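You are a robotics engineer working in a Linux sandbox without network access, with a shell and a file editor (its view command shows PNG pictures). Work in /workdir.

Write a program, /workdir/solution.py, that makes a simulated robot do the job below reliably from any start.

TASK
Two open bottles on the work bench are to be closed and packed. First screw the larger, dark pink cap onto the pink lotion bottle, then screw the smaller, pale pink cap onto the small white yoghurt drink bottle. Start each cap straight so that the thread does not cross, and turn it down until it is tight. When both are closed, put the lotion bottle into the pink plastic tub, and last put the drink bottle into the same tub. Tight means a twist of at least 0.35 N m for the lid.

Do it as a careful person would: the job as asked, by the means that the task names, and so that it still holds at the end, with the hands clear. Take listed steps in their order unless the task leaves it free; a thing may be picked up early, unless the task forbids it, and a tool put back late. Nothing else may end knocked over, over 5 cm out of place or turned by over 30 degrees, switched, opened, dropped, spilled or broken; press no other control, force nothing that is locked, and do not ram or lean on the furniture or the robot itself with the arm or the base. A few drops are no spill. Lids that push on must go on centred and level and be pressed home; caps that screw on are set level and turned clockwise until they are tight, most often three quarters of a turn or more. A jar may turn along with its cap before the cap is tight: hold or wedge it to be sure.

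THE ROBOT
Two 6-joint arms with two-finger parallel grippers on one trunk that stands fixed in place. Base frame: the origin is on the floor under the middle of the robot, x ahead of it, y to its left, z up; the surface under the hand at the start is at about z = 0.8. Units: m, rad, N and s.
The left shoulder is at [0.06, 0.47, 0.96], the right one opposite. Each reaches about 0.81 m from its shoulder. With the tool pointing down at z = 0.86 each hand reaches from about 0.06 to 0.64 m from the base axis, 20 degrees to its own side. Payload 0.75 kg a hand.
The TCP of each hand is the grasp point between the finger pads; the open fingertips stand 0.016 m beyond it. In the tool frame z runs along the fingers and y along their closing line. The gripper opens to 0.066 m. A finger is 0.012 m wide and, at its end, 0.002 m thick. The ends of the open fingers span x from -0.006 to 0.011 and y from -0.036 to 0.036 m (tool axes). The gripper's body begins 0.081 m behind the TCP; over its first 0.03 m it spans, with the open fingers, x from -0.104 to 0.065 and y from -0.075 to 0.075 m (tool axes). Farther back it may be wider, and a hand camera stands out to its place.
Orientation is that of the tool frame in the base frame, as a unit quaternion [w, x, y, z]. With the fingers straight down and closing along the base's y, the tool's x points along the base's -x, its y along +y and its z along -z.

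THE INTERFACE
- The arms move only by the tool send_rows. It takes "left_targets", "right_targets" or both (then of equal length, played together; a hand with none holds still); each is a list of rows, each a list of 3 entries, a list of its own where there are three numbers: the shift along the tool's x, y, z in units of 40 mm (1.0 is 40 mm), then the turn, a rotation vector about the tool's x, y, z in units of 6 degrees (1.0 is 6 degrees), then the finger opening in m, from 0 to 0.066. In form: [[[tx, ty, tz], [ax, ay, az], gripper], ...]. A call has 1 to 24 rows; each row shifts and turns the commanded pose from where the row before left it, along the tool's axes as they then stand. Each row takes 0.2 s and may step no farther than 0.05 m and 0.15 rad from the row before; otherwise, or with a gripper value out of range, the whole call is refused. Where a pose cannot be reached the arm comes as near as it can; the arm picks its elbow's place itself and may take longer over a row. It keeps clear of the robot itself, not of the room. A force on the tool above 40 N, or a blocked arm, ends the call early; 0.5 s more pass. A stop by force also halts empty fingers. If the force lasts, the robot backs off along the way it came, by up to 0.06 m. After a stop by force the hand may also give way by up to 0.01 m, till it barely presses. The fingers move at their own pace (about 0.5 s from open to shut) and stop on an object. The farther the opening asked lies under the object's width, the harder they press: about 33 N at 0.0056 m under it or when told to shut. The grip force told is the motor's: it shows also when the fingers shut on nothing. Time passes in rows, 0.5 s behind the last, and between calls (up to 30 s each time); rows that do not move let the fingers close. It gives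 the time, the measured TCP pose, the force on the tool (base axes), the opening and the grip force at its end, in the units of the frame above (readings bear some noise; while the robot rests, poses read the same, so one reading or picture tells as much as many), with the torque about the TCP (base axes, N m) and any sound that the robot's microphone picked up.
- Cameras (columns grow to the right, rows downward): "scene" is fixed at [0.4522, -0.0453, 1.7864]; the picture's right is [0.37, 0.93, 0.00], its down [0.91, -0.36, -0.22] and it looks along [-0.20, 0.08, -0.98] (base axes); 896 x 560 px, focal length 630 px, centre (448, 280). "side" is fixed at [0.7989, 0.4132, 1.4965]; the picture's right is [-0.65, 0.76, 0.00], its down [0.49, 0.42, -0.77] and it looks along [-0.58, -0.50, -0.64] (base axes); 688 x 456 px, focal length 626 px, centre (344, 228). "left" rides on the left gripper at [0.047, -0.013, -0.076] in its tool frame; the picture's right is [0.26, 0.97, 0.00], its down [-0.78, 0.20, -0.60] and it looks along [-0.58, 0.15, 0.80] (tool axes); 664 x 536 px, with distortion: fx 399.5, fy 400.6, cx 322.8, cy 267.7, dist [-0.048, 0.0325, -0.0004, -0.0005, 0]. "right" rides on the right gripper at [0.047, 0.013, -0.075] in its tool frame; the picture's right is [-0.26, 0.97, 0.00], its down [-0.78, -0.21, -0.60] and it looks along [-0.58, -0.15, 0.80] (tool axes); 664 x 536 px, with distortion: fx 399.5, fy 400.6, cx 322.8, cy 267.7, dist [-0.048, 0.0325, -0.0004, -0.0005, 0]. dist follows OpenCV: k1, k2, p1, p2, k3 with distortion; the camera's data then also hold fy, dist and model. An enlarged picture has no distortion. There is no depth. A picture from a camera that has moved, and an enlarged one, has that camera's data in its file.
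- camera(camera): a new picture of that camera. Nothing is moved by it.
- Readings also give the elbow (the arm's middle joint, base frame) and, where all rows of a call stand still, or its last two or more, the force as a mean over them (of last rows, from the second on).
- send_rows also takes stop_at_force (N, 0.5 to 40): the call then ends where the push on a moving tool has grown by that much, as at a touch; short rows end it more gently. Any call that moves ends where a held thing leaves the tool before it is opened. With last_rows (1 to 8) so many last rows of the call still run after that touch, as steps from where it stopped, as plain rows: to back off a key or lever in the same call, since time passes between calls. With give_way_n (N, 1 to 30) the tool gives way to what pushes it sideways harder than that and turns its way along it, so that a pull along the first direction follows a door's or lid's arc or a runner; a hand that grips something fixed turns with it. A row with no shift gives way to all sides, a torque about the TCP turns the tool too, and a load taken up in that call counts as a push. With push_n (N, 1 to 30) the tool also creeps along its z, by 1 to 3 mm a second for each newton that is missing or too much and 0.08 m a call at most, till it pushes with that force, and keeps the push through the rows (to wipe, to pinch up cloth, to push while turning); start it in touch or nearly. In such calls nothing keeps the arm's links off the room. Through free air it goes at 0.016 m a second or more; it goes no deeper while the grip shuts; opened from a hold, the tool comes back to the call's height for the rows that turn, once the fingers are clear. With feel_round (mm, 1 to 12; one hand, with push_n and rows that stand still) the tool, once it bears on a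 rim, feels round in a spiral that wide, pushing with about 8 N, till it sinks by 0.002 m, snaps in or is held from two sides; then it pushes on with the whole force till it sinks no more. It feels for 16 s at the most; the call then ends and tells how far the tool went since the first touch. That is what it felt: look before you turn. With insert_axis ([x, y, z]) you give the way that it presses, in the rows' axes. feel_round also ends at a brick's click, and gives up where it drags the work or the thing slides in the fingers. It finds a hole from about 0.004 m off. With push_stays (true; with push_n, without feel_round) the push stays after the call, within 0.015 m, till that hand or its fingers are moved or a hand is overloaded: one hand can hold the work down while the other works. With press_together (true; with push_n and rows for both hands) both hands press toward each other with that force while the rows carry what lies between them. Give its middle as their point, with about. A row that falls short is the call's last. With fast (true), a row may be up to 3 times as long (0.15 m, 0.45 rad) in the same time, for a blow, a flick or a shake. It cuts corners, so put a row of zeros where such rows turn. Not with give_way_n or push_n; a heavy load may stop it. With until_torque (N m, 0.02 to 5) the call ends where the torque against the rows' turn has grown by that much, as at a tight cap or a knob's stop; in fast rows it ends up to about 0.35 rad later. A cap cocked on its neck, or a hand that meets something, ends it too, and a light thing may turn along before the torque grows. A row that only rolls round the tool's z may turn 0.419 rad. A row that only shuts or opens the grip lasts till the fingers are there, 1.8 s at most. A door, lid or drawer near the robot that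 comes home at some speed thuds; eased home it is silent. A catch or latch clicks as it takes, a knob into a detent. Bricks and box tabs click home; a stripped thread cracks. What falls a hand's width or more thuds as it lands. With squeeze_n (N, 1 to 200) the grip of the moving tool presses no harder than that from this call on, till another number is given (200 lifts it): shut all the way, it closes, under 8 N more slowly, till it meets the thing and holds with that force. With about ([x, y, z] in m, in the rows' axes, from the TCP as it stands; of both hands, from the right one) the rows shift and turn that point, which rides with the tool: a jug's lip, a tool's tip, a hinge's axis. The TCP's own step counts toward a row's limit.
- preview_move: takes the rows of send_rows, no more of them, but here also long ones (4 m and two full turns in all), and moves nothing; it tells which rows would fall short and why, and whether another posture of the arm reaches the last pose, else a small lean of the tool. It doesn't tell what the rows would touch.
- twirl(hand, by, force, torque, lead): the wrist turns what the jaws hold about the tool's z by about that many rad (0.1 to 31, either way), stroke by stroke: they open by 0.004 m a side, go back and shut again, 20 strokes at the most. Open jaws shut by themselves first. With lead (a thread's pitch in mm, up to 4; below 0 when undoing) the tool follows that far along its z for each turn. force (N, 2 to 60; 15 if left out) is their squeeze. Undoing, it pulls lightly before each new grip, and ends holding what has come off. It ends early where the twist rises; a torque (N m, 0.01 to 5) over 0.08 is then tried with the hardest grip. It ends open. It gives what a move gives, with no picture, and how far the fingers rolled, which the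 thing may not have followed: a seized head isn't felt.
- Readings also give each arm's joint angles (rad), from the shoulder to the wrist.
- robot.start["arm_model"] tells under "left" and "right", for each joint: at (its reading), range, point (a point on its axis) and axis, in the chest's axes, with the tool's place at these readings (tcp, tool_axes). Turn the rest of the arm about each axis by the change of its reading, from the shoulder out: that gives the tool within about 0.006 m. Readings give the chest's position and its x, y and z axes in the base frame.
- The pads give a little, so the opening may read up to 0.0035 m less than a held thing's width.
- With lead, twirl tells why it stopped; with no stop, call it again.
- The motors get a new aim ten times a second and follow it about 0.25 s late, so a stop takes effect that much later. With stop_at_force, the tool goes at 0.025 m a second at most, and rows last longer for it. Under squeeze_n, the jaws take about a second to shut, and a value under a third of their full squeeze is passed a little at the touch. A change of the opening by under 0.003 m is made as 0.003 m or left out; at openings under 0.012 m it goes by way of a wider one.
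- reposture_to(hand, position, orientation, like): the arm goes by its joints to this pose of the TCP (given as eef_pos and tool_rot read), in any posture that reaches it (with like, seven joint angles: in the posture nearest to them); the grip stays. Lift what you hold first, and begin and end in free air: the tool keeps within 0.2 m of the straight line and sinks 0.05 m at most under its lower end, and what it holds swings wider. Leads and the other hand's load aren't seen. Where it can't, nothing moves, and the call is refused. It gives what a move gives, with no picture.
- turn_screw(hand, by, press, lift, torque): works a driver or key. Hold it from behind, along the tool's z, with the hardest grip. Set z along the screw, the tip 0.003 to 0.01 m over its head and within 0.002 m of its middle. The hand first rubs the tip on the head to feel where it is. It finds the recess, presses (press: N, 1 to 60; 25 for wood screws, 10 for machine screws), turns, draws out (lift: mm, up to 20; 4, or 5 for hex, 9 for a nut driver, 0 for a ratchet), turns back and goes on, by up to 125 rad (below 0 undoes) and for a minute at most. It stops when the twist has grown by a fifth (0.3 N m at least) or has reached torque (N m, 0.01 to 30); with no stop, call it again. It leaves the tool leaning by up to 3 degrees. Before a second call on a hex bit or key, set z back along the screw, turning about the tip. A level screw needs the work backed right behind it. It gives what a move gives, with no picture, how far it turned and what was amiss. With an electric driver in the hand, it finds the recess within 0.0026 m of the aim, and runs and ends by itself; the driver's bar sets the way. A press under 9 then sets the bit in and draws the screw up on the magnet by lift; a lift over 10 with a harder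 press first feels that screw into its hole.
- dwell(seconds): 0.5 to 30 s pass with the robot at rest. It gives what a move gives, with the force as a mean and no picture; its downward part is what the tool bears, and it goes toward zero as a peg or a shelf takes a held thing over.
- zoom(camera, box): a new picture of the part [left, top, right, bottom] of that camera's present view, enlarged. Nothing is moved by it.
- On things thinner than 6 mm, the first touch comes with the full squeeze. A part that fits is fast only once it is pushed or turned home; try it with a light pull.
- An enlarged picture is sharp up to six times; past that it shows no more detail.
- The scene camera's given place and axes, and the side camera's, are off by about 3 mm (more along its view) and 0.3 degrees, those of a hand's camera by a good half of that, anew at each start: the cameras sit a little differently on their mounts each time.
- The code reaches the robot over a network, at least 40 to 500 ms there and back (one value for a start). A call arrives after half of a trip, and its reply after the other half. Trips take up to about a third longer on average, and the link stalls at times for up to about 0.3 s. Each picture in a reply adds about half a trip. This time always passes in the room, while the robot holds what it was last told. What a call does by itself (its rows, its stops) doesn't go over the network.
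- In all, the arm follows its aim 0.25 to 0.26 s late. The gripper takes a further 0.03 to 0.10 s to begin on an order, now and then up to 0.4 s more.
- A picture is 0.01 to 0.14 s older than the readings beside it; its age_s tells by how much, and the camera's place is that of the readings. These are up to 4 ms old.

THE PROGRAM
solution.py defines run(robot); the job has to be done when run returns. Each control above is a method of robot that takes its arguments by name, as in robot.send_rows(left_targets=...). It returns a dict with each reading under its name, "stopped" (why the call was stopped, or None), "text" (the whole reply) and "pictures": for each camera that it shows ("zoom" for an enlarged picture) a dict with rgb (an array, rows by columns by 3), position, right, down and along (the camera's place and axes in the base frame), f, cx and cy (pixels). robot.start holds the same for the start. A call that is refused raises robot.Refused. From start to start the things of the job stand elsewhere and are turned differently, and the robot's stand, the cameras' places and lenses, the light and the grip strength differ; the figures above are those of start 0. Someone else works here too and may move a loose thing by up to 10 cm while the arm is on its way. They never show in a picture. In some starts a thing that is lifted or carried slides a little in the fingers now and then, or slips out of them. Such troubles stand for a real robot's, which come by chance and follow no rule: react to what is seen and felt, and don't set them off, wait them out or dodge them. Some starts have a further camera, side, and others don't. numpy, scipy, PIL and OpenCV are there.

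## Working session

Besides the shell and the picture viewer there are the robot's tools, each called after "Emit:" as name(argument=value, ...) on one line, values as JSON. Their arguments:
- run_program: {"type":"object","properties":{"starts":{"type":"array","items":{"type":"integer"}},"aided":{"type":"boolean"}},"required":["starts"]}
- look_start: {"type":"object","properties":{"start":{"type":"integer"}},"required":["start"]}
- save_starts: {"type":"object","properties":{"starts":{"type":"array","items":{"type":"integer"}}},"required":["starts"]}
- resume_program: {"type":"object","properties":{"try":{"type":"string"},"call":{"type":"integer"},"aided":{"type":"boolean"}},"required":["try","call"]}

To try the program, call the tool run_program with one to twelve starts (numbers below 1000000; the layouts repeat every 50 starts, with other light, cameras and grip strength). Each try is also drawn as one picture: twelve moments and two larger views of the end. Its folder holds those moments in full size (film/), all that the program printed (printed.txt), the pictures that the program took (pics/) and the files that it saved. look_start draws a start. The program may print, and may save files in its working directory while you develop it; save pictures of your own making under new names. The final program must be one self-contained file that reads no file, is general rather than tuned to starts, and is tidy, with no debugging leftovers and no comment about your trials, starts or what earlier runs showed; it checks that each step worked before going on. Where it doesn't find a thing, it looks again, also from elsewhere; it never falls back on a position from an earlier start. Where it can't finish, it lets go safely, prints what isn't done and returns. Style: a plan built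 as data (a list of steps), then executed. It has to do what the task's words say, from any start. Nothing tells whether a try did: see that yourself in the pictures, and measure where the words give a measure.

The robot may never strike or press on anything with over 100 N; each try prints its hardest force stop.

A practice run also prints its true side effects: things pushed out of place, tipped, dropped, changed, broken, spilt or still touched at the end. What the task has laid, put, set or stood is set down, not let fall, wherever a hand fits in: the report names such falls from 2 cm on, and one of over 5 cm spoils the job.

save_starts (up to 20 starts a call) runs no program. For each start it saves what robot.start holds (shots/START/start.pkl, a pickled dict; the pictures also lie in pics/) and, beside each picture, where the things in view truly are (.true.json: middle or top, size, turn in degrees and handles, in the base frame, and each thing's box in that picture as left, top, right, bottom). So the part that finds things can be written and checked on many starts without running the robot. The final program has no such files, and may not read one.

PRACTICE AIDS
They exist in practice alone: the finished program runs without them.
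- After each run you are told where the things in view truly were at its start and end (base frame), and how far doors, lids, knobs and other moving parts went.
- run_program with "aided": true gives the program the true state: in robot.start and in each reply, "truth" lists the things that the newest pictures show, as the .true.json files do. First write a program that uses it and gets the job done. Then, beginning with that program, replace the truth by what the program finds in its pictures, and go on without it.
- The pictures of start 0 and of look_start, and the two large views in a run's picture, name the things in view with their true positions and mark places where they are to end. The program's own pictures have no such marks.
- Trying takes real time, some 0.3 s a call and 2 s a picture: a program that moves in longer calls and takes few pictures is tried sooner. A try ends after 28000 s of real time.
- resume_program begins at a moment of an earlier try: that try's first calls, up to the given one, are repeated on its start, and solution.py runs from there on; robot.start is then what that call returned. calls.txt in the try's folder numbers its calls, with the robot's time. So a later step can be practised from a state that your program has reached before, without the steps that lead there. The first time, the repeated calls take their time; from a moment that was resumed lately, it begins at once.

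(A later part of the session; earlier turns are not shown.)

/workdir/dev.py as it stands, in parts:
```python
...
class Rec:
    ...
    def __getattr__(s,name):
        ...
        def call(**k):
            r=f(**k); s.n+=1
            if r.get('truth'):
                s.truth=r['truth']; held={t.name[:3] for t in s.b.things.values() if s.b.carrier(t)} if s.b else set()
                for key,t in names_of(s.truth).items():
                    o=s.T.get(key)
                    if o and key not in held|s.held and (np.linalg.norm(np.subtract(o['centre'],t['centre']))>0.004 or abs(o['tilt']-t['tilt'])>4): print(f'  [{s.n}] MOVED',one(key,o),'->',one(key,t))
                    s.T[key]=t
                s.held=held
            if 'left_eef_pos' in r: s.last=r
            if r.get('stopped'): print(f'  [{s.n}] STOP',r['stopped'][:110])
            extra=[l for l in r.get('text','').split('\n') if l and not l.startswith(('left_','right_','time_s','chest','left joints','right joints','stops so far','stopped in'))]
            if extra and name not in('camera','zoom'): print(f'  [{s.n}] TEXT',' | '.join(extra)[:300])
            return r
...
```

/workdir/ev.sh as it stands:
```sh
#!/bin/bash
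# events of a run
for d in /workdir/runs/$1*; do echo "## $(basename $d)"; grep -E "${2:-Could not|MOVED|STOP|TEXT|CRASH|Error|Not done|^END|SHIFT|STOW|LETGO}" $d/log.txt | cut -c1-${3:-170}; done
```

Emit:
run_program(starts=[1,2,4,47,5,6], aided=true)

```text
start 1: the program ran to its end; ended at 14 s after 5 calls; force stops 0; side effects: none; picture: runs/041_start1/film.png
truly, at the start (base frame, m): lotion bottle middle [0.425, -0.037, 0.858], turned -82.0 degrees; yoghurt drink middle [0.428, -0.135, 0.851], turned 75.0 degrees; pink strainer tub top [0.538, -0.164, 0.804], turned -92.0 degrees; lid middle [0.3, -0.2, 0.805], turned -90.0 degrees; lid middle [0.3, 0.18, 0.81], turned -90.0 degrees; pink strainer tub middle [0.538, -0.164, 0.876], turned -92.0 degrees
truly, at the end (base frame, m): lotion bottle middle [0.425, -0.037, 0.858], turned -82.0 degrees; yoghurt drink middle [0.428, -0.135, 0.851], turned 75.0 degrees; pink strainer tub top [0.538, -0.164, 0.804], turned -92.0 degrees; takeaway cup middle [0.53, -0.49, 0.848], turned -90.0 degrees; stiff noodle dough bar middle [0.5, 0.31, 0.821], turned -86.0 degrees; noodle press crank middle [0.67, 0.463, 0.915], turned to 0.0 degrees (shut 0.0, open 360.0)
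truly, parts that move: noodle press crank turns from 0 (shut) to 360 (open) degrees: 0 at the start, 0 to 0 on the way, 0 at the end

start 2: the program ran to its end; ended at 498 s after 396 calls; force stops 1, the hardest at 40 N; side effects: none; picture: runs/041_start2/film.png
truly, at the start (base frame, m): lotion bottle middle [0.458, 0.104, 0.858], turned -70.0 degrees; yoghurt drink middle [0.392, -0.037, 0.851], turned -158.0 degrees; pink strainer tub top [0.63, -0.002, 0.804], turned -91.0 degrees; lid middle [0.35, 0.23, 0.81], turned -90.0 degrees; lid middle [0.35, -0.15, 0.805], turned -90.0 degrees; stiff noodle dough bar middle [0.55, 0.36, 0.821], turned -86.0 degrees
truly, at the end (base frame, m): lotion bottle middle [0.639, 0.027, 0.862], turned -65.0 degrees; yoghurt drink middle [0.637, -0.029, 0.855], turned 180.0 degrees; pink strainer tub top [0.63, -0.002, 0.804], turned -91.0 degrees; sauce dish middle [0.37, -0.6, 0.812], turned -90.0 degrees; takeaway cup middle [0.58, -0.44, 0.848], turned -90.0 degrees
truly, parts that move: tea spoon drawer slides from 0 (shut) to 328 (open) mm: 0 at the start, 0 to 0 on the way, 0 at the end; cake press lever turns from 0 (shut) to 44 (open) degrees: -0 at the start, -0 to -0 on the way, -0 at the end; pastry tool drawer slides from 0 (shut) to 328 (open) mm: 0 at the start, 0 to 0 on the way, 0 at the end; cup sealer power switch turns from -10 (shut) to 10 (open) degrees: -10 at the start, -10 to -10 on the way, -10 at the end; sesame mill drawer slides from 0 (shut) to 74 (open) mm: 0 at the start, 0 to 0 on the way, 0 at the end; air conditioner panel colder button slides from 0 (shut) to 3 (open) mm: -0 at the start, -0 to -0 on the way, -0 at the end; cup sealer lever turns from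 0 (shut) to 44 (open) degrees: -0 at the start, -0 to -0 on the way, -0 at the end; sesame mill crank turns from 0 (shut) to 360 (open) degrees: -0 at the start, -0 to -0 on the way, -0 at the end

start 4: the program ran to its end; ended at 549 s after 365 calls; force stops 0; side effects: none; picture: runs/041_start4/film.png
truly, at the start (base frame, m): lotion bottle middle [0.334, 0.104, 0.858], turned -180.0 degrees; yoghurt drink middle [0.378, -0.065, 0.851], turned -144.0 degrees; pink strainer tub top [0.598, -0.072, 0.804], turned 85.0 degrees; lid middle [0.35, 0.18, 0.81], turned -90.0 degrees; lid middle [0.35, -0.2, 0.805], turned -90.0 degrees; pink strainer tub middle [0.598, -0.072, 0.876], turned 85.0 degrees
truly, at the end (base frame, m): lotion bottle middle [0.612, -0.048, 0.862], turned 131.0 degrees; yoghurt drink middle [0.6, -0.101, 0.855], turned 164.0 degrees; pink strainer tub top [0.598, -0.072, 0.804], turned 85.0 degrees; takeaway cup middle [0.58, -0.49, 0.848], turned -90.0 degrees
truly, parts that move: pastry tool drawer slides from 0 (shut) to 328 (open) mm: 0 at the start, 0 to 0 on the way, 0 at the end; cake press lever turns from 0 (shut) to 44 (open) degrees: -0 at the start, -0 to -0 on the way, -0 at the end; noodle press crank turns from 0 (shut) to 360 (open) degrees: 0 at the start, 0 to 0 on the way, 0 at the end; tea spoon drawer slides from 0 (shut) to 328 (open) mm: 0 at the start, 0 to 0 on the way, 0 at the end; cup sealer power switch turns from -10 (shut) to 10 (open) degrees: -10 at the start, -10 to -10 on the way, -10 at the end; cup sealer lever turns from 0 (shut) to 44 (open) degrees: -0 at the start, -0 to -0 on the way, -0 at the end; sesame mill crank turns from 0 (shut) to 360 (open) degrees: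 -0 at the start, -0 to -0 on the way, -0 at the end; sesame mill drawer slides from 0 (shut) to 74 (open) mm: 0 at the start, 0 to 0 on the way, 0 at the end

start 47: the program ran to its end; ended at 557 s after 407 calls; force stops 2, the hardest at 40 N; side effects: none; picture: runs/041_start47/film.png
truly, at the start (base frame, m): lotion bottle middle [0.318, 0.158, 0.858], turned 156.0 degrees; yoghurt drink middle [0.324, 0.034, 0.851], turned -75.0 degrees; lid middle [0.3, 0.23, 0.81], turned -90.0 degrees; lid middle [0.3, -0.15, 0.805], turned -90.0 degrees; stiff noodle dough bar middle [0.5, 0.36, 0.821], turned -86.0 degrees; pink strainer tub middle [0.598, -0.033, 0.876], turned -173.0 degrees; stiff noodle dough bar middle [0.555, 0.36, 0.821], turned -91.0 degrees
truly, at the end (base frame, m): lotion bottle middle [0.587, -0.025, 0.862], turned 100.0 degrees; yoghurt drink middle [0.334, -0.059, 0.851], turned -73.0 degrees; takeaway cup middle [0.53, -0.44, 0.848], turned -90.0 degrees; stiff noodle dough bar middle [0.5, 0.36, 0.821], turned -86.0 degrees; sauce dish middle [0.32, -0.6, 0.812], turned -90.0 degrees
truly, parts that move: cup sealer power switch turns from -10 (shut) to 10 (open) degrees: -10 at the start, -10 to -10 on the way, -10 at the end; cake press lever turns from 0 (shut) to 44 (open) degrees: -0 at the start, -0 to -0 on the way, -0 at the end; cup sealer lever turns from 0 (shut) to 44 (open) degrees: -0 at the start, -0 to -0 on the way, -0 at the end; tea spoon drawer slides from 0 (shut) to 328 (open) mm: 0 at the start, 0 to 0 on the way, 0 at the end; noodle press crank turns from 0 (shut) to 360 (open) degrees: 0 at the start, 0 to 0 on the way, 0 at the end; kitchen scale tare button slides from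 0 (shut) to 2 (open) mm: -0 at the start, -0 to -0 on the way, -0 at the end; sesame mill crank turns from 0 (shut) to 360 (open) degrees: -0 at the start, -0 to -0 on the way, -0 at the end; sesame mill drawer slides from 0 (shut) to 74 (open) mm: 0 at the start, 0 to 0 on the way, 0 at the end

start 5: the program ran to its end; ended at 404 s after 267 calls; force stops 0; side effects: lotion is still touched; lotion/cap is still touched; picture: runs/041_start5/film.png
truly, at the start (base frame, m): lotion bottle middle [0.374, -0.032, 0.858], turned -9.0 degrees; yoghurt drink middle [0.292, -0.05, 0.851], turned -9.0 degrees; pink strainer tub top [0.618, -0.02, 0.804], turned -174.0 degrees; lid middle [0.3, 0.18, 0.81], turned -90.0 degrees; lid middle [0.3, -0.2, 0.805], turned -90.0 degrees; stiff noodle dough bar middle [0.5, 0.31, 0.821], turned -86.0 degrees
truly, at the end (base frame, m): lotion bottle middle [0.373, 0.087, 0.858], turned -10.0 degrees; yoghurt drink middle [0.292, -0.05, 0.851], turned -9.0 degrees; pink strainer tub top [0.618, -0.02, 0.804], turned -174.0 degrees; lid middle [0.373, 0.086, 0.968], turned 90.0 degrees; tea spoon drawer middle [0.396, -0.05, 0.667], slid to 0.0 (shut 0.0, open 0.328); pink strainer tub middle [0.618, -0.02, 0.876], turned -174.0 degrees; stiff noodle dough bar middle [0.5, 0.31, 0.821], turned -86.0 degrees; stiff noodle dough bar middle [0.555, 0.31, 0.821], turned -91.0 degrees; lid middle [0.3, -0.2, 0.805], turned -90.0 degrees; pastry board middle [0.57, 0.305, 0.806], turned -90.0 degrees; chilled bean paste portion middle [0.63, 0.28, 0.828], turned -90.0 degrees; cake press lever middle [0.726, 0.12, 0.977], turned to -0.0 degrees (shut 0.0, open 44.0); chilled bean paste portion middle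 [0.63, 0.33, 0.828], turned -90.0 degrees; pastry tool drawer middle [0.396, 0.378, 0.667], slid to 0.0 (shut 0.0, open 0.328); cup sealer power switch middle [0.627, -0.205, 0.817], turned to -10.0 degrees (shut -10.0, open 10.0); mung bean cake press middle [0.755, 0.12, 0.85], turned -90.0 degrees
truly, parts that move: noodle press crank turns from 0 (shut) to 360 (open) degrees: 0 at the start, 0 to 0 on the way, 0 at the end; tea spoon drawer slides from 0 (shut) to 328 (open) mm: 0 at the start, 0 to 0 on the way, 0 at the end; cake press lever turns from 0 (shut) to 44 (open) degrees: -0 at the start, -0 to -0 on the way, -0 at the end; cup sealer power switch turns from -10 (shut) to 10 (open) degrees: -10 at the start, -10 to -10 on the way, -10 at the end; cup sealer lever turns from 0 (shut) to 44 (open) degrees: -0 at the start, -0 to -0 on the way, -0 at the end; sesame mill drawer slides from 0 (shut) to 74 (open) mm: 0 at the start, 0 to 0 on the way, 0 at the end; pastry tool drawer slides from 0 (shut) to 328 (open) mm: 0 at the start, 0 to 0 on the way, 0 at the end; sesame mill crank turns from 0 (shut) to 360 (open) degrees: -0 at the start, -0 to -0 on the way, -0 at the end

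start 6: the program ran to its end; ended at 806 s after 558 calls; force stops 0; side effects: none; picture: runs/041_start6/film.png
truly, at the start (base frame, m): lotion bottle middle [0.425, 0.18, 0.858], turned -3.0 degrees; yoghurt drink middle [0.449, 0.091, 0.851], turned -142.0 degrees; pink strainer tub top [0.583, 0.034, 0.804], turned -92.0 degrees; lid middle [0.35, 0.23, 0.81], turned -90.0 degrees; sauce dish middle [0.37, -0.6, 0.812], turned -90.0 degrees; takeaway cup middle [0.58, -0.44, 0.848], turned -90.0 degrees; pink strainer tub middle [0.583, 0.034, 0.876], turned -92.0 degrees; stiff noodle dough bar middle [0.55, 0.36, 0.821], turned -86.0 degrees
truly, at the end (base frame, m): lotion bottle middle [0.586, 0.012, 0.862], turned 13.0 degrees; yoghurt drink middle [0.589, 0.068, 0.855], turned -80.0 degrees; pink strainer tub top [0.577, 0.033, 0.804], turned -94.0 degrees; sauce dish middle [0.37, -0.6, 0.812], turned -90.0 degrees; takeaway cup middle [0.58, -0.44, 0.848], turned -90.0 degrees
truly, parts that move: pastry tool drawer slides from 0 (shut) to 328 (open) mm: 0 at the start, 0 to 0 on the way, 0 at the end; tea spoon drawer slides from 0 (shut) to 328 (open) mm: 0 at the start, 0 to 0 on the way, 0 at the end; cake press lever turns from 0 (shut) to 44 (open) degrees: -0 at the start, -0 to -0 on the way, -0 at the end; cup sealer power switch turns from -10 (shut) to 10 (open) degrees: -10 at the start, -10 to -10 on the way, -10 at the end; noodle press crank turns from 0 (shut) to 360 (open) degrees: 0 at the start, 0 to 0 on the way, 0 at the end; sesame mill drawer slides from 0 (shut) to 74 (open) mm: 0 at the start, 0 to 0 on the way, 0 at the end; clip drawer slides from 0 (shut) to 328 (open) mm: 0 at the start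, 0 to 0 on the way, 0 at the end; cup sealer lever turns from 0 (shut) to 44 (open) degrees: -0 at the start, -0 to -0 on the way, -0 at the end
```

```bash
cd /workdir; ./ev.sh 041
```

```text
## 041_start1
CRASH
ValueError: zero-size array to reduction operation maximum which has no identity
END 5 13.3 cpu 8 lot 425,-37,800 y-82 t0 | dri 428,-135,800 y75 t0 | sma 300,-200,800 y-90 t0 | lar 300,180,800 y-90 t0 | tub 538,-164,800 y-92 t0
## 041_start2
  SHIFT lotion bottle left lean 15 from [465. 104.] to [430. 120.] call 5
  LETGO est [430. 119. 802.] t0 true lot 429,122,801 y-70 t0
  LETGO est [432. 118. 800.] t1 true lot 431,121,800 y-70 t0
  SHIFT drink bottle right lean 15 from [394. -40.] to [370. -60.] call 157
  LETGO est [369. -58. 799.] t1 true dri 368,-57,800 y-157 t1
  LETGO est [365. -51. 802.] t3 true dri 367,-54,800 y-164 t1
  STOW left [28. -8.  4.] head -23 lean 47 gap 17 reach 0.597
  LETGO est [640.  25. 818.] t0 true lot 639,27,820 y-65 t0
  STOW right [-28.  -8.   4.] head 37 lean 42 gap 22 reach 0.597
  LETGO est [637. -32. 825.] t0 true dri 637,-29,824 y-180 t0
  [390] STOP stopped in row 6 (right hand): the force on the tool passed its limit at 40 N (the readings are from after the
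END 396 497.4 cpu 51 lot 639,27,804 y-65 t0 | dri 637,-29,804 y180 t0 | lar 639,27,904 y116 t0 | sma 637,-29,901 y146 t0 | tub 630,-2,800 y-91 t0
## 041_start4
  LETGO est [333. 102. 801.] t1 true lot 335,106,800 y-179 t1
  LETGO est [379. -66. 798.] t0 true dri 380,-64,800 y-142 t0
  STOW right [21. -8.  4.] head 15 lean 34 gap 0 reach 0.597
  LETGO est [610. -51. 808.] t1 true lot 611,-50,808 y131 t1
  STOW right [-35.   0.   4.] head -3 lean 25 gap 0 reach 0.597
  LETGO est [ 598. -103.  803.] t1 true dri 600,-102,804 y164 t1
END 365 547.7 cpu 41 lot 612,-48,804 y131 t0 | dri 600,-101,804 y164 t0 | lar 612,-48,904 y-82 t0 | sma 600,-101,901 y93 t0 | tub 598,-72,800 y85 t0
## 041_start47
  [1] TEXT head pan, tilt: [0.225, 0.766]
  [2] TEXT head pan, tilt: [0.225, 0.766]
  [3] TEXT head pan, tilt: [0.225, 0.766]
  [4] TEXT head pan, tilt: [0.225, 0.766]
  [6] TEXT head pan, tilt: [0.225, 0.766]
  [7] TEXT head pan, tilt: [0.225, 0.766]
  SHIFT drink bottle left lean 15 from [323.  25.] to [330. -60.] call 7
  [8] TEXT head pan, tilt: [0.225, 0.766]
  [10] TEXT head pan, tilt: [0.225, 0.766]
  [11] TEXT head pan, tilt: [0.225, 0.766]
  [13] TEXT head pan, tilt: [0.225, 0.766]
  [14] TEXT head pan, tilt: [0.225, 0.766]
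  [16] TEXT head pan, tilt: [0.225, 0.766]
  [17] TEXT head pan, tilt: [0.225, 0.766]
  [18] TEXT head pan, tilt: [0.225, 0.766]
  [19] TEXT head pan, tilt: [0.225, 0.766]
  [21] TEXT head pan, tilt: [0.225, 0.766]
  [22] TEXT head pan, tilt: [0.225, 0.766]
  [23] TEXT head pan, tilt: [0.225, 0.766]
  [24] TEXT head pan, tilt: [0.225, 0.766]
  [26] TEXT head pan, tilt: [0.225, 0.766]
  [28] TEXT head pan, tilt: [0.225, 0.766]
  LETGO est [330. -61. 802.] t0 true dri 332,-59,800 y-75 t0
  [29] TEXT head pan, tilt: [0.225, 0.766]
  [30] TEXT head pan, tilt: [0.225, 0.766]
  [31] TEXT head pan, tilt: [0.225, 0.766]
  [33] TEXT head pan, tilt: [0.225, 0.766]
  [34] TEXT head pan, tilt: [0.225, 0.766]
  [35] TEXT head pan, tilt: [0.225, 0.766]
  SHIFT lotion bottle left lean 15 from [316. 156.] to [310. 140.] call 35
  [36] TEXT head pan, tilt: [0.225, 0.766]
  [38] TEXT head pan, tilt: [0.225, 0.766]
  [39] TEXT head pan, tilt: [0.225, 0.766]
  [41] TEXT head pan, tilt: [0.225, 0.766]
  [42] TEXT head pan, tilt: [0.225, 0.766]
  [44] TEXT head pan, tilt: [0.225, 0.766]
  [45] TEXT head pan, tilt: [0.225, 0.766]
  [46] TEXT head pan, tilt: [0.225, 0.766]
  [47] TEXT head pan, tilt: [0.225, 0.766]
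  [48] TEXT head pan, tilt: [0.225, 0.766]
  [50] TEXT head pan, tilt: [0.225, 0.766]
  [51] TEXT head pan, tilt: [0.225, 0.766]
  [52] TEXT head pan, tilt: [0.225, 0.766]
  [53] TEXT head pan, tilt: [0.225, 0.766]
  [55] TEXT head pan, tilt: [0.225, 0.766]
  [57] TEXT head pan, tilt: [0.225, 0.766]
  LETGO est [311. 137. 801.] t1 true lot 312,140,800 y156 t0
  [58] TEXT head pan, tilt: [0.225, 0.766]
  [59] TEXT head pan, tilt: [0.225, 0.766]
  [60] TEXT head pan, tilt: [0.225, 0.766]
  [62] TEXT head pan, tilt: [0.225, 0.766]
  [63] TEXT head pan, tilt: [0.225, 0.766]
  [64] TEXT head pan, tilt: [0.225, 0.766]
  [66] TEXT head pan, tilt: [0.225, 0.766]
  [67] TEXT head pan, tilt: [0.225, 0.766]
  [68] TEXT head pan, tilt: [0.225, 0.766]
  [70] TEXT head pan, tilt: [0.225, 0.766]
  [71] TEXT head pan, tilt: [0.225, 0.766]
  [72] TEXT head pan, tilt: [0.225, 0.766]
  [73] TEXT head pan, tilt: [0.225, 0.766]
  [75] TEXT head pan, tilt: [0.225, 0.766]
  [76] TEXT head pan, tilt: [0.225, 0.766]
  [77] TEXT head pan, tilt: [0.225, 0.766]
  [78] TEXT head pan, tilt: [0.225, 0.766]
  [80] TEXT head pan, tilt: [0.225, 0.766]
  [81] TEXT head pan, tilt: [0.225, 0.766]
  [82] TEXT head pan, tilt: [0.225, 0.766]
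  [84] TEXT head pan, tilt: [0.225, 0.766]
  [85] TEXT head pan, tilt: [0.225, 0.766]
  [87] TEXT head pan, tilt: [0.225, 0.766]
  [89] TEXT head pan, tilt: [0.225, 0.766]
  [90] TEXT head pan, tilt: [0.225, 0.766]
  [92] TEXT head pan, tilt: [0.225, 0.766]
  [93] TEXT head pan, tilt: [0.225, 0.766]
  [94] TEXT head pan, tilt: [0.225, 0.766]
  [95] TEXT head pan, tilt: [0.225, 0.766]
  [97] TEXT head pan, tilt: [0.225, 0.766]
  [98] TEXT head pan, tilt: [0.225, 0.766]
  [99] TEXT head pan, tilt: [0.225, 0.766]
  [101] TEXT head pan, tilt: [0.225, 0.766]
  [102] TEXT head pan, tilt: [0.225, 0.766]
  [103] TEXT head pan, tilt: [0.225, 0.766]
  [106] TEXT head pan, tilt: [0.225, 0.766]
  [109] TEXT head pan, tilt: [0.225, 0.766]
  [110] TEXT head pan, tilt: [0.225, 0.766]
  [111] TEXT head pan, tilt: [0.225, 0.766]
  [112] TEXT head pan, tilt: [0.225, 0.766]
  [113] TEXT head pan, tilt: [0.225, 0.766]
  [114] TEXT head pan, tilt: [0.225, 0.766]
  [115] TEXT head pan, tilt: [0.225, 0.766]
  [118] TEXT head pan, tilt: [0.225, 0.766]
  [119] TEXT head pan, tilt: [0.225, 0.766]
  [120] TEXT head pan, tilt: [0.225, 0.766]
  [123] TEXT head pan, tilt: [0.225, 0.766]
  [124] TEXT head pan, tilt: [0.225, 0.766]
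  [126] TEXT head pan, tilt: [0.225, 0.766]
  [127] TEXT head pan, tilt: [0.225, 0.766]
  [128] TEXT head pan, tilt: [0.225, 0.766]
  [129] TEXT head pan, tilt: [0.225, 0.766]
  [130] TEXT head pan, tilt: [0.225, 0.766]
  [131] TEXT head pan, tilt: [0.225, 0.766]
  [132] TEXT head pan, tilt: [0.225, 0.766]
  [133] TEXT head pan, tilt: [0.225, 0.766]
  [134] TEXT head pan, tilt: [0.225, 0.766]
  [135] TEXT head pan, tilt: [0.225, 0.766]
  [136] TEXT head pan, tilt: [0.225, 0.766]
  [137] TEXT head pan, tilt: [0.225, 0.766]
  [138] TEXT head pan, tilt: [0.225, 0.766]
  [139] TEXT head pan, tilt: [0.225, 0.766]
  [140] TEXT head pan, tilt: [0.225, 0.766]
  [141] TEXT head pan, tilt: [0.225, 0.766]
  [142] TEXT head pan, tilt: [0.225, 0.766]
  [143] TEXT head pan, tilt: [0.225, 0.766]
  [144] TEXT head pan, tilt: [0.225, 0.766]
  [145] TEXT head pan, tilt: [0.225, 0.766]
  [146] TEXT head pan, tilt: [0.225, 0.766]
  [147] TEXT head pan, tilt: [0.225, 0.766]
  [148] TEXT head pan, tilt: [0.225, 0.766]
  [149] TEXT head pan, tilt: [0.225, 0.766]
  [150] TEXT head pan, tilt: [0.225, 0.766]
  [151] TEXT head pan, tilt: [0.225, 0.766]
  [152] TEXT head pan, tilt: [0.225, 0.766]
  [153] TEXT head pan, tilt: [0.225, 0.766]
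  [154] TEXT head pan, tilt: [0.225, 0.766]
  [155] TEXT head pan, tilt: [0.225, 0.766]
  [156] TEXT head pan, tilt: [0.225, 0.766]
  [157] TEXT head pan, tilt: [0.225, 0.766]
  [158] TEXT head pan, tilt: [0.225, 0.766]
  [159] TEXT head pan, tilt: [0.225, 0.766]
  [162] TEXT head pan, tilt: [0.225, 0.766]
  [163] TEXT head pan, tilt: [0.225, 0.766]
  [165] TEXT head pan, tilt: [0.225, 0.766]
  [166] TEXT head pan, tilt: [0.225, 0.766]
  [167] TEXT head pan, tilt: [0.225, 0.766]
  [168] TEXT head pan, tilt: [0.225, 0.766]
  [169] TEXT head pan, tilt: [0.225, 0.766]
  [170] TEXT head pan, tilt: [0.225, 0.766]
  [171] TEXT head pan, tilt: [0.225, 0.766]
  [172] TEXT head pan, tilt: [0.225, 0.766]
  [173] TEXT head pan, tilt: [0.225, 0.766]
  [174] TEXT head pan, tilt: [0.225, 0.766]
  [175] TEXT head pan, tilt: [0.225, 0.766]
  [176] TEXT head pan, tilt: [0.225, 0.766]
  [177] TEXT head pan, tilt: [0.225, 0.766]
  [178] TEXT head pan, tilt: [0.225, 0.766]
  [179] TEXT head pan, tilt: [0.225, 0.766]
  [180] TEXT head pan, tilt: [0.225, 0.766]
  [181] TEXT head pan, tilt: [0.225, 0.766]
  [182] TEXT head pan, tilt: [0.225, 0.766]
  LETGO est [308. 137. 800.] t0 true lot 311,140,800 y153 t0
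  [183] TEXT head pan, tilt: [0.225, 0.766]
  [184] TEXT head pan, tilt: [0.225, 0.766]
  [185] TEXT head pan, tilt: [0.225, 0.766]
  [186] TEXT head pan, tilt: [0.225, 0.766]
  [187] TEXT head pan, tilt: [0.225, 0.766]
  [188] TEXT head pan, tilt: [0.225, 0.766]
  [189] TEXT head pan, tilt: [0.225, 0.766]
  [190] TEXT head pan, tilt: [0.225, 0.766]
  [192] TEXT head pan, tilt: [0.225, 0.766]
  [194] TEXT head pan, tilt: [0.225, 0.766]
  [195] TEXT head pan, tilt: [0.225, 0.766]
  [196] TEXT head pan, tilt: [0.225, 0.766]
  [197] TEXT head pan, tilt: [0.225, 0.766]
  [199] TEXT head pan, tilt: [0.225, 0.766]
  [200] TEXT head pan, tilt: [0.225, 0.766]
  [201] TEXT head pan, tilt: [0.225, 0.766]
  [202] TEXT head pan, tilt: [0.225, 0.766]
  [204] TEXT head pan, tilt: [0.225, 0.766]
  [205] TEXT head pan, tilt: [0.225, 0.766]
  [206] TEXT head pan, tilt: [0.225, 0.766]
  [207] TEXT head pan, tilt: [0.225, 0.766]
  [209] TEXT head pan, tilt: [0.225, 0.766]
  [210] TEXT head pan, tilt: [0.225, 0.766]
  [211] TEXT head pan, tilt: [0.225, 0.766]
  [213] TEXT head pan, tilt: [0.225, 0.766]
  [215] TEXT head pan, tilt: [0.225, 0.766]
  [216] TEXT head pan, tilt: [0.225, 0.766]
  [217] TEXT head pan, tilt: [0.225, 0.766]
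  [219] TEXT head pan, tilt: [0.225, 0.766]
  [220] TEXT head pan, tilt: [0.225, 0.766]
  [221] TEXT head pan, tilt: [0.225, 0.766]
  [223] TEXT head pan, tilt: [0.225, 0.766]
  [224] TEXT head pan, tilt: [0.225, 0.766]
  [225] TEXT head pan, tilt: [0.225, 0.766]
  [228] TEXT head pan, tilt: [0.225, 0.766]
  [229] TEXT head pan, tilt: [0.225, 0.766]
  [230] TEXT head pan, tilt: [0.225, 0.766]
  [231] TEXT head pan, tilt: [0.225, 0.766]
  [234] TEXT head pan, tilt: [0.225, 0.766]
  [235] TEXT head pan, tilt: [0.225, 0.766]
  [236] TEXT head pan, tilt: [0.225, 0.766]
  [237] TEXT head pan, tilt: [0.225, 0.766]
  [238] TEXT head pan, tilt: [0.225, 0.766]
  [239] TEXT head pan, tilt: [0.225, 0.766]
  [242] TEXT head pan, tilt: [0.225, 0.766]
  [243] TEXT head pan, tilt: [0.225, 0.766]
  [244] TEXT head pan, tilt: [0.225, 0.766]
  [247] TEXT head pan, tilt: [0.225, 0.766]
  [248] TEXT head pan, tilt: [0.225, 0.766]
  [250] TEXT head pan, tilt: [0.225, 0.766]
  [251] TEXT head pan, tilt: [0.225, 0.766]
  [252] TEXT head pan, tilt: [0.225, 0.766]
  [253] TEXT head pan, tilt: [0.225, 0.766]
  [254] TEXT head pan, tilt: [0.225, 0.766]
  [255] TEXT head pan, tilt: [0.225, 0.766]
  [256] TEXT head pan, tilt: [0.225, 0.766]
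  [257] TEXT head pan, tilt: [0.225, 0.766]
  [258] TEXT head pan, tilt: [0.225, 0.766]
  [259] TEXT head pan, tilt: [0.225, 0.766]
  [260] TEXT head pan, tilt: [0.225, 0.766]
  [261] TEXT head pan, tilt: [0.225, 0.766]
  [262] TEXT head pan, tilt: [0.225, 0.766]
  [263] TEXT head pan, tilt: [0.225, 0.766]
  [264] TEXT head pan, tilt: [0.225, 0.766]
  [265] TEXT head pan, tilt: [0.225, 0.766]
  [266] TEXT head pan, tilt: [0.225, 0.766]
  [267] TEXT head pan, tilt: [0.225, 0.766]
  [268] TEXT head pan, tilt: [0.225, 0.766]
  [269] TEXT head pan, tilt: [0.225, 0.766]
  [270] TEXT head pan, tilt: [0.225, 0.766]
  [271] TEXT head pan, tilt: [0.225, 0.766]
  [272] TEXT head pan, tilt: [0.225, 0.766]
  [273] TEXT head pan, tilt: [0.225, 0.766]
  [274] TEXT head pan, tilt: [0.225, 0.766]
  [275] TEXT head pan, tilt: [0.225, 0.766]
  [276] TEXT head pan, tilt: [0.225, 0.766]
  [277] TEXT head pan, tilt: [0.225, 0.766]
  [278] TEXT head pan, tilt: [0.225, 0.766]
  [279] TEXT head pan, tilt: [0.225, 0.766]
  [280] TEXT head pan, tilt: [0.225, 0.766]
  [281] TEXT head pan, tilt: [0.225, 0.766]
  [284] TEXT head pan, tilt: [0.225, 0.766]
  [285] TEXT head pan, tilt: [0.225, 0.766]
  [287] TEXT head pan, tilt: [0.225, 0.766]
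  [288] TEXT head pan, tilt: [0.225, 0.766]
  [289] TEXT head pan, tilt: [0.225, 0.766]
  [290] TEXT head pan, tilt: [0.225, 0.766]
  [291] TEXT head pan, tilt: [0.225, 0.766]
  [292] TEXT head pan, tilt: [0.225, 0.766]
  [293] TEXT head pan, tilt: [0.225, 0.766]
  [294] TEXT head pan, tilt: [0.225, 0.766]
  [295] TEXT head pan, tilt: [0.225, 0.766]
  [296] TEXT head pan, tilt: [0.225, 0.766]
  [297] TEXT head pan, tilt: [0.225, 0.766]
  [298] TEXT head pan, tilt: [0.225, 0.766]
  [299] TEXT head pan, tilt: [0.225, 0.766]
  [300] TEXT head pan, tilt: [0.225, 0.766]
  [301] TEXT head pan, tilt: [0.225, 0.766]
  [302] TEXT head pan, tilt: [0.225, 0.766]
  [303] TEXT head pan, tilt: [0.225, 0.766]
  [304] TEXT head pan, tilt: [0.225, 0.766]
  LETGO est [329. -64. 800.] t1 true dri 334,-59,800 y-73 t0
  [305] TEXT head pan, tilt: [0.225, 0.766]
  [306] TEXT head pan, tilt: [0.225, 0.766]
  [307] TEXT head pan, tilt: [0.225, 0.766]
  [308] TEXT head pan, tilt: [0.225, 0.766]
  [309] TEXT head pan, tilt: [0.225, 0.766]
  [310] TEXT head pan, tilt: [0.225, 0.766]
  STOW right [-21.   0.   4.] head 10 lean 33 gap 0 reach 0.597
  [311] TEXT head pan, tilt: [0.225, 0.766]
  [313] TEXT head pan, tilt: [0.225, 0.766]
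  [314] TEXT head pan, tilt: [0.225, 0.766]
  [316] TEXT head pan, tilt: [0.225, 0.766]
  [317] TEXT head pan, tilt: [0.225, 0.766]
  [318] TEXT head pan, tilt: [0.225, 0.766]
  [319] TEXT head pan, tilt: [0.225, 0.766]
  [321] TEXT head pan, tilt: [0.225, 0.766]
  [322] TEXT head pan, tilt: [0.225, 0.766]
  [323] TEXT head pan, tilt: [0.225, 0.766]
  [325] TEXT head pan, tilt: [0.225, 0.766]
  [326] TEXT head pan, tilt: [0.225, 0.766]
  [327] TEXT head pan, tilt: [0.225, 0.766]
  [328] TEXT head pan, tilt: [0.225, 0.766]
  [329] TEXT head pan, tilt: [0.225, 0.766]
  [331] TEXT head pan, tilt: [0.225, 0.766]
  [332] TEXT head pan, tilt: [0.225, 0.766]
  [333] TEXT head pan, tilt: [0.225, 0.766]
  [334] TEXT head pan, tilt: [0.225, 0.766]
  [335] TEXT head pan, tilt: [0.225, 0.766]
  [336] TEXT head pan, tilt: [0.225, 0.766]
  [340] TEXT head pan, tilt: [0.225, 0.766]
  [342] TEXT head pan, tilt: [0.225, 0.766]
  [344] STOP stopped in row 5 (right hand): the force on the tool passed its limit at 40 N (the readings are from after the
  [344] TEXT head pan, tilt: [0.225, 0.766]
  [345] TEXT head pan, tilt: [0.225, 0.766]
  [347] STOP stopped in row 3 (right hand): the force on the tool passed its limit at 40 N (the readings are from after the
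  [347] TEXT head pan, tilt: [0.225, 0.766]
  [348] TEXT head pan, tilt: [0.225, 0.766]
  LETGO est [575. -38. 806.] t1 true lot 582,-33,805 y96 t1
  [349] TEXT head pan, tilt: [0.225, 0.766]
  [350] TEXT head pan, tilt: [0.225, 0.766]
  [351] TEXT head pan, tilt: [0.225, 0.766]
  [352] TEXT head pan, tilt: [0.225, 0.766]
  [353] TEXT head pan, tilt: [0.225, 0.766]
  [354] TEXT head pan, tilt: [0.225, 0.766]
  [355] TEXT head pan, tilt: [0.225, 0.766]
Could not put the drink bottle into the tub: the drink bottle cannot be brought into the tub.
  [358] TEXT head pan, tilt: [0.225, 0.766]
  [359] TEXT head pan, tilt: [0.225, 0.766]
  [360] TEXT head pan, tilt: [0.225, 0.766]
  [361] TEXT head pan, tilt: [0.225, 0.766]
  [362] TEXT head pan, tilt: [0.225, 0.766]
  [363] TEXT head pan, tilt: [0.225, 0.766]
  [364] TEXT head pan, tilt: [0.225, 0.766]
  [365] TEXT head pan, tilt: [0.225, 0.766]
  [367] TEXT head pan, tilt: [0.225, 0.766]
  [368] TEXT head pan, tilt: [0.225, 0.766]
Could not put the drink bottle into the tub: the drink bottle cannot be brought into the tub.
  [369] TEXT head pan, tilt: [0.225, 0.766]
  [370] TEXT head pan, tilt: [0.225, 0.766]
  [371] TEXT head pan, tilt: [0.225, 0.766]
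  [372] TEXT head pan, tilt: [0.225, 0.766]
  [373] TEXT head pan, tilt: [0.225, 0.766]
  [374] TEXT head pan, tilt: [0.225, 0.766]
  [375] TEXT head pan, tilt: [0.225, 0.766]
  [376] TEXT head pan, tilt: [0.225, 0.766]
  [378] TEXT head pan, tilt: [0.225, 0.766]
  [379] TEXT head pan, tilt: [0.225, 0.766]
Could not put the drink bottle into the tub: the drink bottle cannot be brought into the tub.
  [380] TEXT head pan, tilt: [0.225, 0.766]
  [381] TEXT head pan, tilt: [0.225, 0.766]
  [382] TEXT head pan, tilt: [0.225, 0.766]
  [383] TEXT head pan, tilt: [0.225, 0.766]
  [384] TEXT head pan, tilt: [0.225, 0.766]
  [385] TEXT head pan, tilt: [0.225, 0.766]
  [386] TEXT head pan, tilt: [0.225, 0.766]
  [387] TEXT head pan, tilt: [0.225, 0.766]
  [389] TEXT head pan, tilt: [0.225, 0.766]
  [390] TEXT head pan, tilt: [0.225, 0.766]
Could not put the drink bottle into the tub: the drink bottle cannot be brought into the tub.
  [391] TEXT head pan, tilt: [0.225, 0.766]
  [392] TEXT head pan, tilt: [0.225, 0.766]
  [393] TEXT head pan, tilt: [0.225, 0.766]
  [394] TEXT head pan, tilt: [0.225, 0.766]
  [395] TEXT head pan, tilt: [0.225, 0.766]
  [396] TEXT head pan, tilt: [0.225, 0.766]
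  [397] TEXT head pan, tilt: [0.225, 0.766]
  [398] TEXT head pan, tilt: [0.225, 0.766]
  [400] TEXT head pan, tilt: [0.225, 0.766]
  [401] TEXT head pan, tilt: [0.225, 0.766]
Could not put the drink bottle into the tub: the drink bottle cannot be brought into the tub.
  [402] TEXT head pan, tilt: [0.225, 0.766]
  [403] TEXT head pan, tilt: [0.225, 0.766]
  [404] TEXT head pan, tilt: [0.225, 0.766]
  [405] TEXT head pan, tilt: [0.225, 0.766]
  [406] TEXT head pan, tilt: [0.225, 0.766]
  [407] TEXT head pan, tilt: [0.225, 0.766]
Not done: find the things; put the drink bottle into the tub.
END 407 556.7 cpu 51 lot 587,-25,804 y100 t0 | dri 334,-59,800 y-73 t0 | lar 587,-25,904 y80 t0 | sma 334,-59,897 y164 t0 | tub 598,-33,800 y-173 t0
## 041_start5
  SHIFT lotion bottle left lean 25 from [376. -34.] to [370.  80.] call 7
  LETGO est [373.  79. 802.] t1 true lot 372,82,800 y-10 t1
Could not set the large cap level on the lotion bottle: the large cap does not go onto the neck.
  LETGO est [374.  82. 799.] t0 true lot 373,85,800 y-10 t0
Could not set the large cap level on the lotion bottle: the lotion bottle is not where it was.
  LETGO est [374.  84. 800.] t0 true lot 373,85,800 y-10 t1
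CRASH
END 267 403.8 cpu 53 lot 373,87,800 y-10 t1 | dri 292,-50,800 y-9 t0 | lar 373,86,958 y90 t1 | sma 300,-200,800 y-90 t0 | tub 618,-20,800 y-174 t0
## 041_start6
  SHIFT lotion bottle left lean 15 from [422. 179.] to [410. 180.] call 5
  LETGO est [412. 180. 801.] t0 true lot 412,187,800 y-3 t0
  LETGO est [414. 180. 800.] t0 true lot 414,185,800 y-8 t1
  SHIFT drink bottle left lean 15 from [449.  85.] to [350. -40.] call 162
  LETGO est [351. -42. 801.] t0 true dri 351,-36,800 y-143 t1
Could not set the small cap level on the drink bottle: the small cap does not go onto the neck.
  LETGO est [351. -42. 799.] t3 true dri 350,-38,800 y-142 t0
  LETGO est [349. -44. 800.] t2 true dri 347,-40,800 y-141 t2
  STOW left [-21.  -8.   4.] head -19 lean 40 gap 5 reach 0.597
  LETGO est [591.   7. 810.] t0 true lot 590,13,809 y13 t1
Could not put the lotion bottle into the tub: the tub is not where it was.
  STOW left [35. -8.  4.] head -0 lean 33 gap 1 reach 0.597
  LETGO est [589.  62. 805.] t0 true dri 590,68,804 y-80 t0
END 558 804.5 cpu 54 lot 586,12,804 y13 t0 | dri 589,68,804 y-80 t0 | lar 586,12,904 y-61 t0 | tub 577,33,800 y-94 t0 | sma 589,68,901 y-138 t0
```

```bash
cd /workdir; sed -i "s/'stops so far','stopped in'/'stops so far','stopped in','head pan'/" dev.py; sed -i '/TEXT head pan/d' runs/041*/log.txt; cut -c1-200 runs/041_start1/log.txt | tail -32; grep -A22 CRASH runs/041_start5/log.txt | cut -c1-160 | tail -14; grep -h WIND runs/041*/log.txt | cut -c1-220
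```

```text
  File "/workdir/dev.py", line 66, in attempt
    print(f'=== {text} call {b.robot.n} t {b.robot.last["time_s"]}'); save(b,text); return _attempt(b,text,action,*a)
                                                                                           ~~~~~~~~^^^^^^^^^^^^^^^^^^
  File "/workdir/core.py", line 2021, in attempt
    action(bench, *arguments)
    ~~~~~~^^^^^^^^^^^^^^^^^^^
  File "/workdir/core.py", line 2005, in <lambda>
    PLAN = [Step("find the things", lambda bench, _: survey(bench), lambda bench, _: bench.surveyed),
                                                     ~~~~~~^^^^^^^
  File "/workdir/core.py", line 1605, in survey
    missing = [thing for thing in missing if not bench.seen(thing, matches) and not bench.found(view, thing)]
                                                                                    ~~~~~~~~~~~^^^^^^^^^^^^^
  File "/workdir/core.py", line 997, in found
    match = self.search(view, thing)
  File "/workdir/dev.py", line 42, in search
    m=se(b,v,t,*a,**k); note(v,{t:m}); print(f'  {v.tag} search {t.name} {say(m)}',(t.pose()[:3,3]*1000).round() if m else '',one('true',rec.T[t.name[:3]]) if t.name[:3] in rec.T else ''); return m
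  File "/workdir/core.py", line 1017, in search
    scores = promise(view, shape, pose, others, steps, blur)
  File "/workdir/core.py", line 695, in promise
    outline, skin = Outline(view, shape, pose, others, most=70), shown_skin(view, shape, pose, others)
                    ~~~~~~~^^^^^^^^^^^^^^^^^^^^^^^^^^^^^^^^^^^^
  File "/workdir/core.py", line 631, in __init__
    gap = max(2.0, 4 * np.ptp(np.clip(pixels, 0, view.size), axis=0).max() / most)
                       ~~~~~~^^^^^^^^^^^^^^^^^^^^^^^^^^^^^^^^^^^^^^^
    return _methods._ptp(a, axis=axis, out=out, **kwargs)
           ~~~~~~~~~~~~~^^^^^^^^^^^^^^^^^^^^^^^^^^^^^^^^^
    umr_maximum(a, axis, None, out, keepdims),
    ~~~~~~~~~~~^^^^^^^^^^^^^^^^^^^^^^^^^^^^^^
ValueError: zero-size array to reduction operation maximum which has no identity
END 5 13.3 cpu 8 lot 425,-37,800 y-82 t0 | dri 428,-135,800 y75 t0 | sma 300,-200,800 y-90 t0 | lar 300,180,800 y-90 t0 | tub 538,-164,800 y-92 t0
    print(f'=== {text} call {b.robot.n} t {b.robot.last["time_s"]}'); save(b,text); return _attempt(b,text,action,*a)
                                                                                           ~~~~~~~~^^^^^^^^^^^^^^^^^^
  File "/workdir/core.py", line 2021, in attempt
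    action(bench, *arguments)
    ~~~~~~^^^^^^^^^^^^^^^^^^^
  File "/workdir/core.py", line 1809, in set_cap
    inspect(bench, closure)
    ~~~~~~~^^^^^^^^^^^^^^^^
  File "/workdir/core.py", line 1793, in inspect
    bench.sight(holder, bottle)
    ~~~~~~~~~~~^^^^^^^^^^^^^^^^
  File "/workdir/core.py", line 1040, in sight
    matches = self.follow_all(view)
  File "/workdir/dev.py", line 40, in follow_all
  WIND 9/6 12/9 9/2 4/7 10/-1 1/12 7/6 6/0 6/8 6/8 5/9 5/7 4/0 8/-10 0/-6 11/-6 5/-16 16/-11 43/-33 55/-45 58/-43 61/-46
  WIND 58/-39 64/-30
  WIND 11/-1 7/2 11/2 11/8 8/1 11/3 11/1 6/6 5/3 5/-6 2/-1 6/-9 5/-9 6/-12 5/-13 5/-10 9/-9 21/-16 29/-21 36/-27 41/-32 43/-29 50/-33 57/-37 59/-42
  WIND 58/-39 67/-48
  WIND -1/-11 -2/-12 5/-15 13/-10 9/-15 14/-13 15/-15 16/-17 6/-13 18/-11 13/-6 4/-4 10/-2 15/-3 12/-3 10/-3 11/-1 14/-3 25/-12 31/-13 36/-18 38/-23 45/-26 52/-30 56/-36 58/-36 61/-44
  WIND 58/-39 73/-52
  WIND 5/4 6/2 8/-1 11/-1 6/-3 8/4 9/-6 5/-7 5/-14 8/-10 10/-4 4/-1 7/-12 4/-2 2/-25 9/-3 10/5 7/4 18/1 52/-34 64/-37
  WIND 56/-36 70/-42
  WIND 11/-4 7/1 8/-2 3/-6 8/-3 7/-5 1/-7 9/-1 6/-4 4/-3 5/3 3/6 0/2 4/3 13/1 4/1 4/-1 16/-8 42/-26 50/-32 51/-36 62/-43 64/-43
  WIND 47/-33 47/-35 58/-45 59/-48
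  WIND 4/-2 4/-19 4/-9 8/-8 7/-10 11/-5 11/9 10/11 13/4 8/12 8/-2 7/-7 7/-9 10/-10 3/-14 7/-14 7/-20 3/-24 19/-20 57/-27 59/-35
  WIND 59/-26 49/-41 59/-38 66/-37
  WIND 0/3 7/-5 4/-14 8/-8 11/-14 11/-14 13/-11 11/-9 13/-1 7/-1 5/-5 4/-6 11/3 5/7 6/6 1/13 12/4 8/4 16/10 39/-32 44/-20 50/-22 58/-25 56/-33 60/-35
  WIND 62/-41 76/-43
  WIND 6/-4 5/-5 5/2 2/0 5/-3 7/6 7/0 6/0 5/-3 4/-13 4/-1 7/-11 4/-9 10/-14 6/-13 8/-11 7/-11 20/-21 45/-26 50/-33 54/-34 63/-45
  WIND 64/-43 68/-46
```

```bash
cd /workdir; awk '/=== set the large/,0' runs/041_start5/log.txt | grep -v "^  File\|^    " | sed -E 's/ (dri|tub|sma):[^ ]*//g' | cut -c1-170 | head -80
```

```text
=== set the large cap level on the lotion bottle call 70 t 120.2
  074_left lar:0.97/1.00/0.71 lot:0.17/0.47/0.35  est [ 0.6 -1.2 40.1] t1.9 bt0.1 true [ 1.  0. 41.] ct0 bt0 bz800
  075_right lot:0.79/0.66/0.59 lar:0.74/1.00/0.45  est [ 0.9  0.4 42.1] t1.9 bt0.2 true [ 1.  0. 41.] ct0 bt0 bz800
  080_left lar:0.97/1.00/0.72 lot:0.47/1.00/0.39  est [ 1.1 -0.1 20.4] t0.1 bt0.2 true [ 1. -1. 19.] ct1 bt0 bz800
  081_right lot:0.81/0.64/0.59 lar:0.63/1.00/0.42  est [ 0.3 -0.4 21.6] t0.1 bt0.1 true [ 1. -2. 20.] ct1 bt0 bz800
  091_left lar:0.99/1.00/0.71 lot:0.33/0.83/0.40  est [-0.1 -0.2 19.2] t0.5 bt0.0 true [ 1.  0. 18.] ct2 bt0 bz800
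  092_right lot:0.80/0.66/0.59 lar:0.69/1.00/0.42  est [ 0.8  0.6 19.9] t0.9 bt0.3 true [ 1.  0. 18.] ct2 bt0 bz800
  102_left lar:0.98/1.00/0.71 lot:0.44/1.00/0.34  est [-1.1 -0.8 20.9] t0.0 bt0.3 true [-1. -2. 19.] ct1 bt0 bz800
  103_right lot:0.79/0.62/0.59 lar:0.35/1.00/0.47  est [-1.  -1.  20.9] t0.2 bt0.5 true [-1. -2. 20.] ct1 bt0 bz800
  113_left lar:0.98/1.00/0.71 lot:0.18/0.46/0.36  est [ 0.1  0.3 20.8] t0.4 bt0.4 true [ 0.  0. 19.] ct1 bt0 bz800
  114_right lot:0.80/0.64/0.59 lar:0.67/1.00/0.44  est [-0.4  0.4 21. ] t0.3 bt0.4 true [ 0.  0. 19.] ct1 bt0 bz800
  123_left lar:0.98/1.00/0.71 lot:0.16/0.94/0.37  est [ 0.1  1.8 15.9] t0.3 bt0.3 true [ 1.  1. 14.] ct1 bt0 bz800
  124_right lot:0.80/0.63/0.58 lar:0.70/1.00/0.42  est [ 0.1  1.9 16. ] t0.2 bt0.3 true [ 1.  1. 14.] ct1 bt0 bz800
  133_left lar:0.97/1.00/0.71 lot:0.24/0.96/0.37  est [-1.1  1.  17.9] t0.8 bt0.3 true [-1.  1. 16.] ct2 bt0 bz800
  134_right lot:0.82/0.65/0.58 lar:0.71/1.00/0.40  est [-1.4  1.3 18.3] t0.9 bt0.4 true [-1.  0. 16.] ct2 bt0 bz800
  144_left lar:0.99/1.00/0.71 lot:0.54/1.00/0.41  est [ 0.6  0.6 17.6] t0.6 bt0.4 true [ 1. -1. 18.] ct1 bt0 bz800
  145_right lot:0.79/0.64/0.58 lar:0.64/1.00/0.42  est [ 0.5 -0.3 19.6] t0.6 bt0.1 true [ 1. -1. 18.] ct1 bt0 bz800
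  154_left lar:0.94/1.00/0.70 lot:0.09/1.00/0.33  est [ 1.4  0.5 17.5] t0.3 bt0.1 true [ 2.  0. 15.] ct1 bt0 bz800
  155_right lot:0.78/0.65/0.58 lar:0.70/1.00/0.42  est [ 1.2  0.8 17.3] t0.2 bt0.0 true [ 2.  0. 15.] ct1 bt0 bz800
  165_left lar:0.99/1.00/0.71 lot:0.45/1.00/0.34  est [ 0.2 -0.6 19. ] t0.7 bt0.0 true [ 1. -1. 17.] ct2 bt0 bz800
  166_right lot:0.80/0.66/0.59 lar:0.65/1.00/0.42  est [ 0.2 -0.4 19.4] t0.9 bt0.1 true [ 1. -1. 17.] ct2 bt0 bz800
  177_left lar:0.96/1.00/0.71 lot:0.26/1.00/0.39  est [-0.1  0.6 17.9] t0.4 bt0.1 true [ 0.  0. 16.] ct2 bt0 bz800
  178_right lot:0.80/0.64/0.58 lar:0.70/1.00/0.41  est [-0.4  0.7 17.8] t0.5 bt0.2 true [ 0.  0. 16.] ct2 bt0 bz800
Could not set the large cap level on the lotion bottle: the large cap does not go onto the neck.
=== take the hands away call 185 t 249.2
  LETGO est [374.  82. 799.] t0 true lot 373,85,800 y-10 t0
=== find the things call 193 t 270.1
  196_scene lot:0.81/1.00/1.00 
=== hold the lotion bottle call 198 t 274.3
  203_right lot:0.84/0.75/0.66 lar:0.94/1.00/0.47 
  207_right lot:0.92/0.74/0.46 
  209_right lot:0.79/0.71/0.67 
  212_right lot:0.81/0.62/0.65 
  216_right lot:0.86/0.68/0.58 
=== set the large cap level on the lotion bottle call 216 t 312.6
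  220_left lar:0.98/1.00/0.71 lot:0.27/0.53/0.37  est [-1.7 -1.5 40.2] t1.9 bt0.2 true [-1. -1. 40.] ct1 bt0 bz800
  221_right lot:0.82/0.62/0.59 lar:0.77/1.00/0.47  est [-1.1 -0.7 41.4] t1.9 bt0.2 true [-1. -2. 40.] ct1 bt0 bz800
  223_left lar:0.96/1.00/0.71 lot:0.15/0.67/0.36  est [-0.6 -1.3 18.6] t0.3 bt0.2 true [-1. -2. 17.] ct2 bt0 bz800
  224_right lot:0.82/0.59/0.59 lar:0.69/1.00/0.42  est [-1.3 -0.2 18.7] t0.6 bt0.3 true [-1. -2. 17.] ct2 bt0 bz800
  231_left lar:0.95/1.00/0.71 lot:0.49/1.00/0.33  est [ -0.3  -0.  -12.2] t0.7 bt0.4 true [  1.  -1. -13.] ct1 bt1 bz800
  232_right lot:0.83/0.24/0.48 lar:0.65/1.00/0.33  est [  0.1   0.2 -11.9] t0.4 bt0.3 true [  1.  -1. -13.] ct1 bt1 bz800
Could not set the large cap level on the lotion bottle: the lotion bottle is not where it was.
=== take the hands away call 232 t 332.4
  LETGO est [374.  84. 800.] t0 true lot 373,85,800 y-10 t1
=== find the things call 240 t 353.5
  243_scene lot:0.81/1.00/1.00 
=== hold the lotion bottle call 245 t 357.6
  250_right lot:0.83/0.76/0.65 lar:0.94/1.00/0.47 
  254_right lot:0.91/0.73/0.46 
  256_right lot:0.85/0.69/0.66 
  258_right lot:0.81/0.65/0.63 
  262_right lot:0.80/0.66/0.56 
=== set the large cap level on the lotion bottle call 262 t 395.0
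  266_left lar:0.94/1.00/0.71 lot:0.20/0.63/0.42  est [-1.2 -2.6 41.7] t1.6 bt0.5 true [ 0. -1. 42.] ct1 bt1 bz800
CRASH
Traceback (most recent call last):
cv2.error: OpenCV(4.12.0) /io/opencv/modules/imgproc/src/imgwarp.cpp:1703: error: (-215:Assertion failed) !_map1.empty() in function 'remap'

END 267 403.8 cpu 53 lot 373,87,800 y-10 t1 | dri 292,-50,800 y-9 t0 | lar 373,86,958 y90 t1 | sma 300,-200,800 y-90 t0 | tub 618,-20,800 y-174 t0
```

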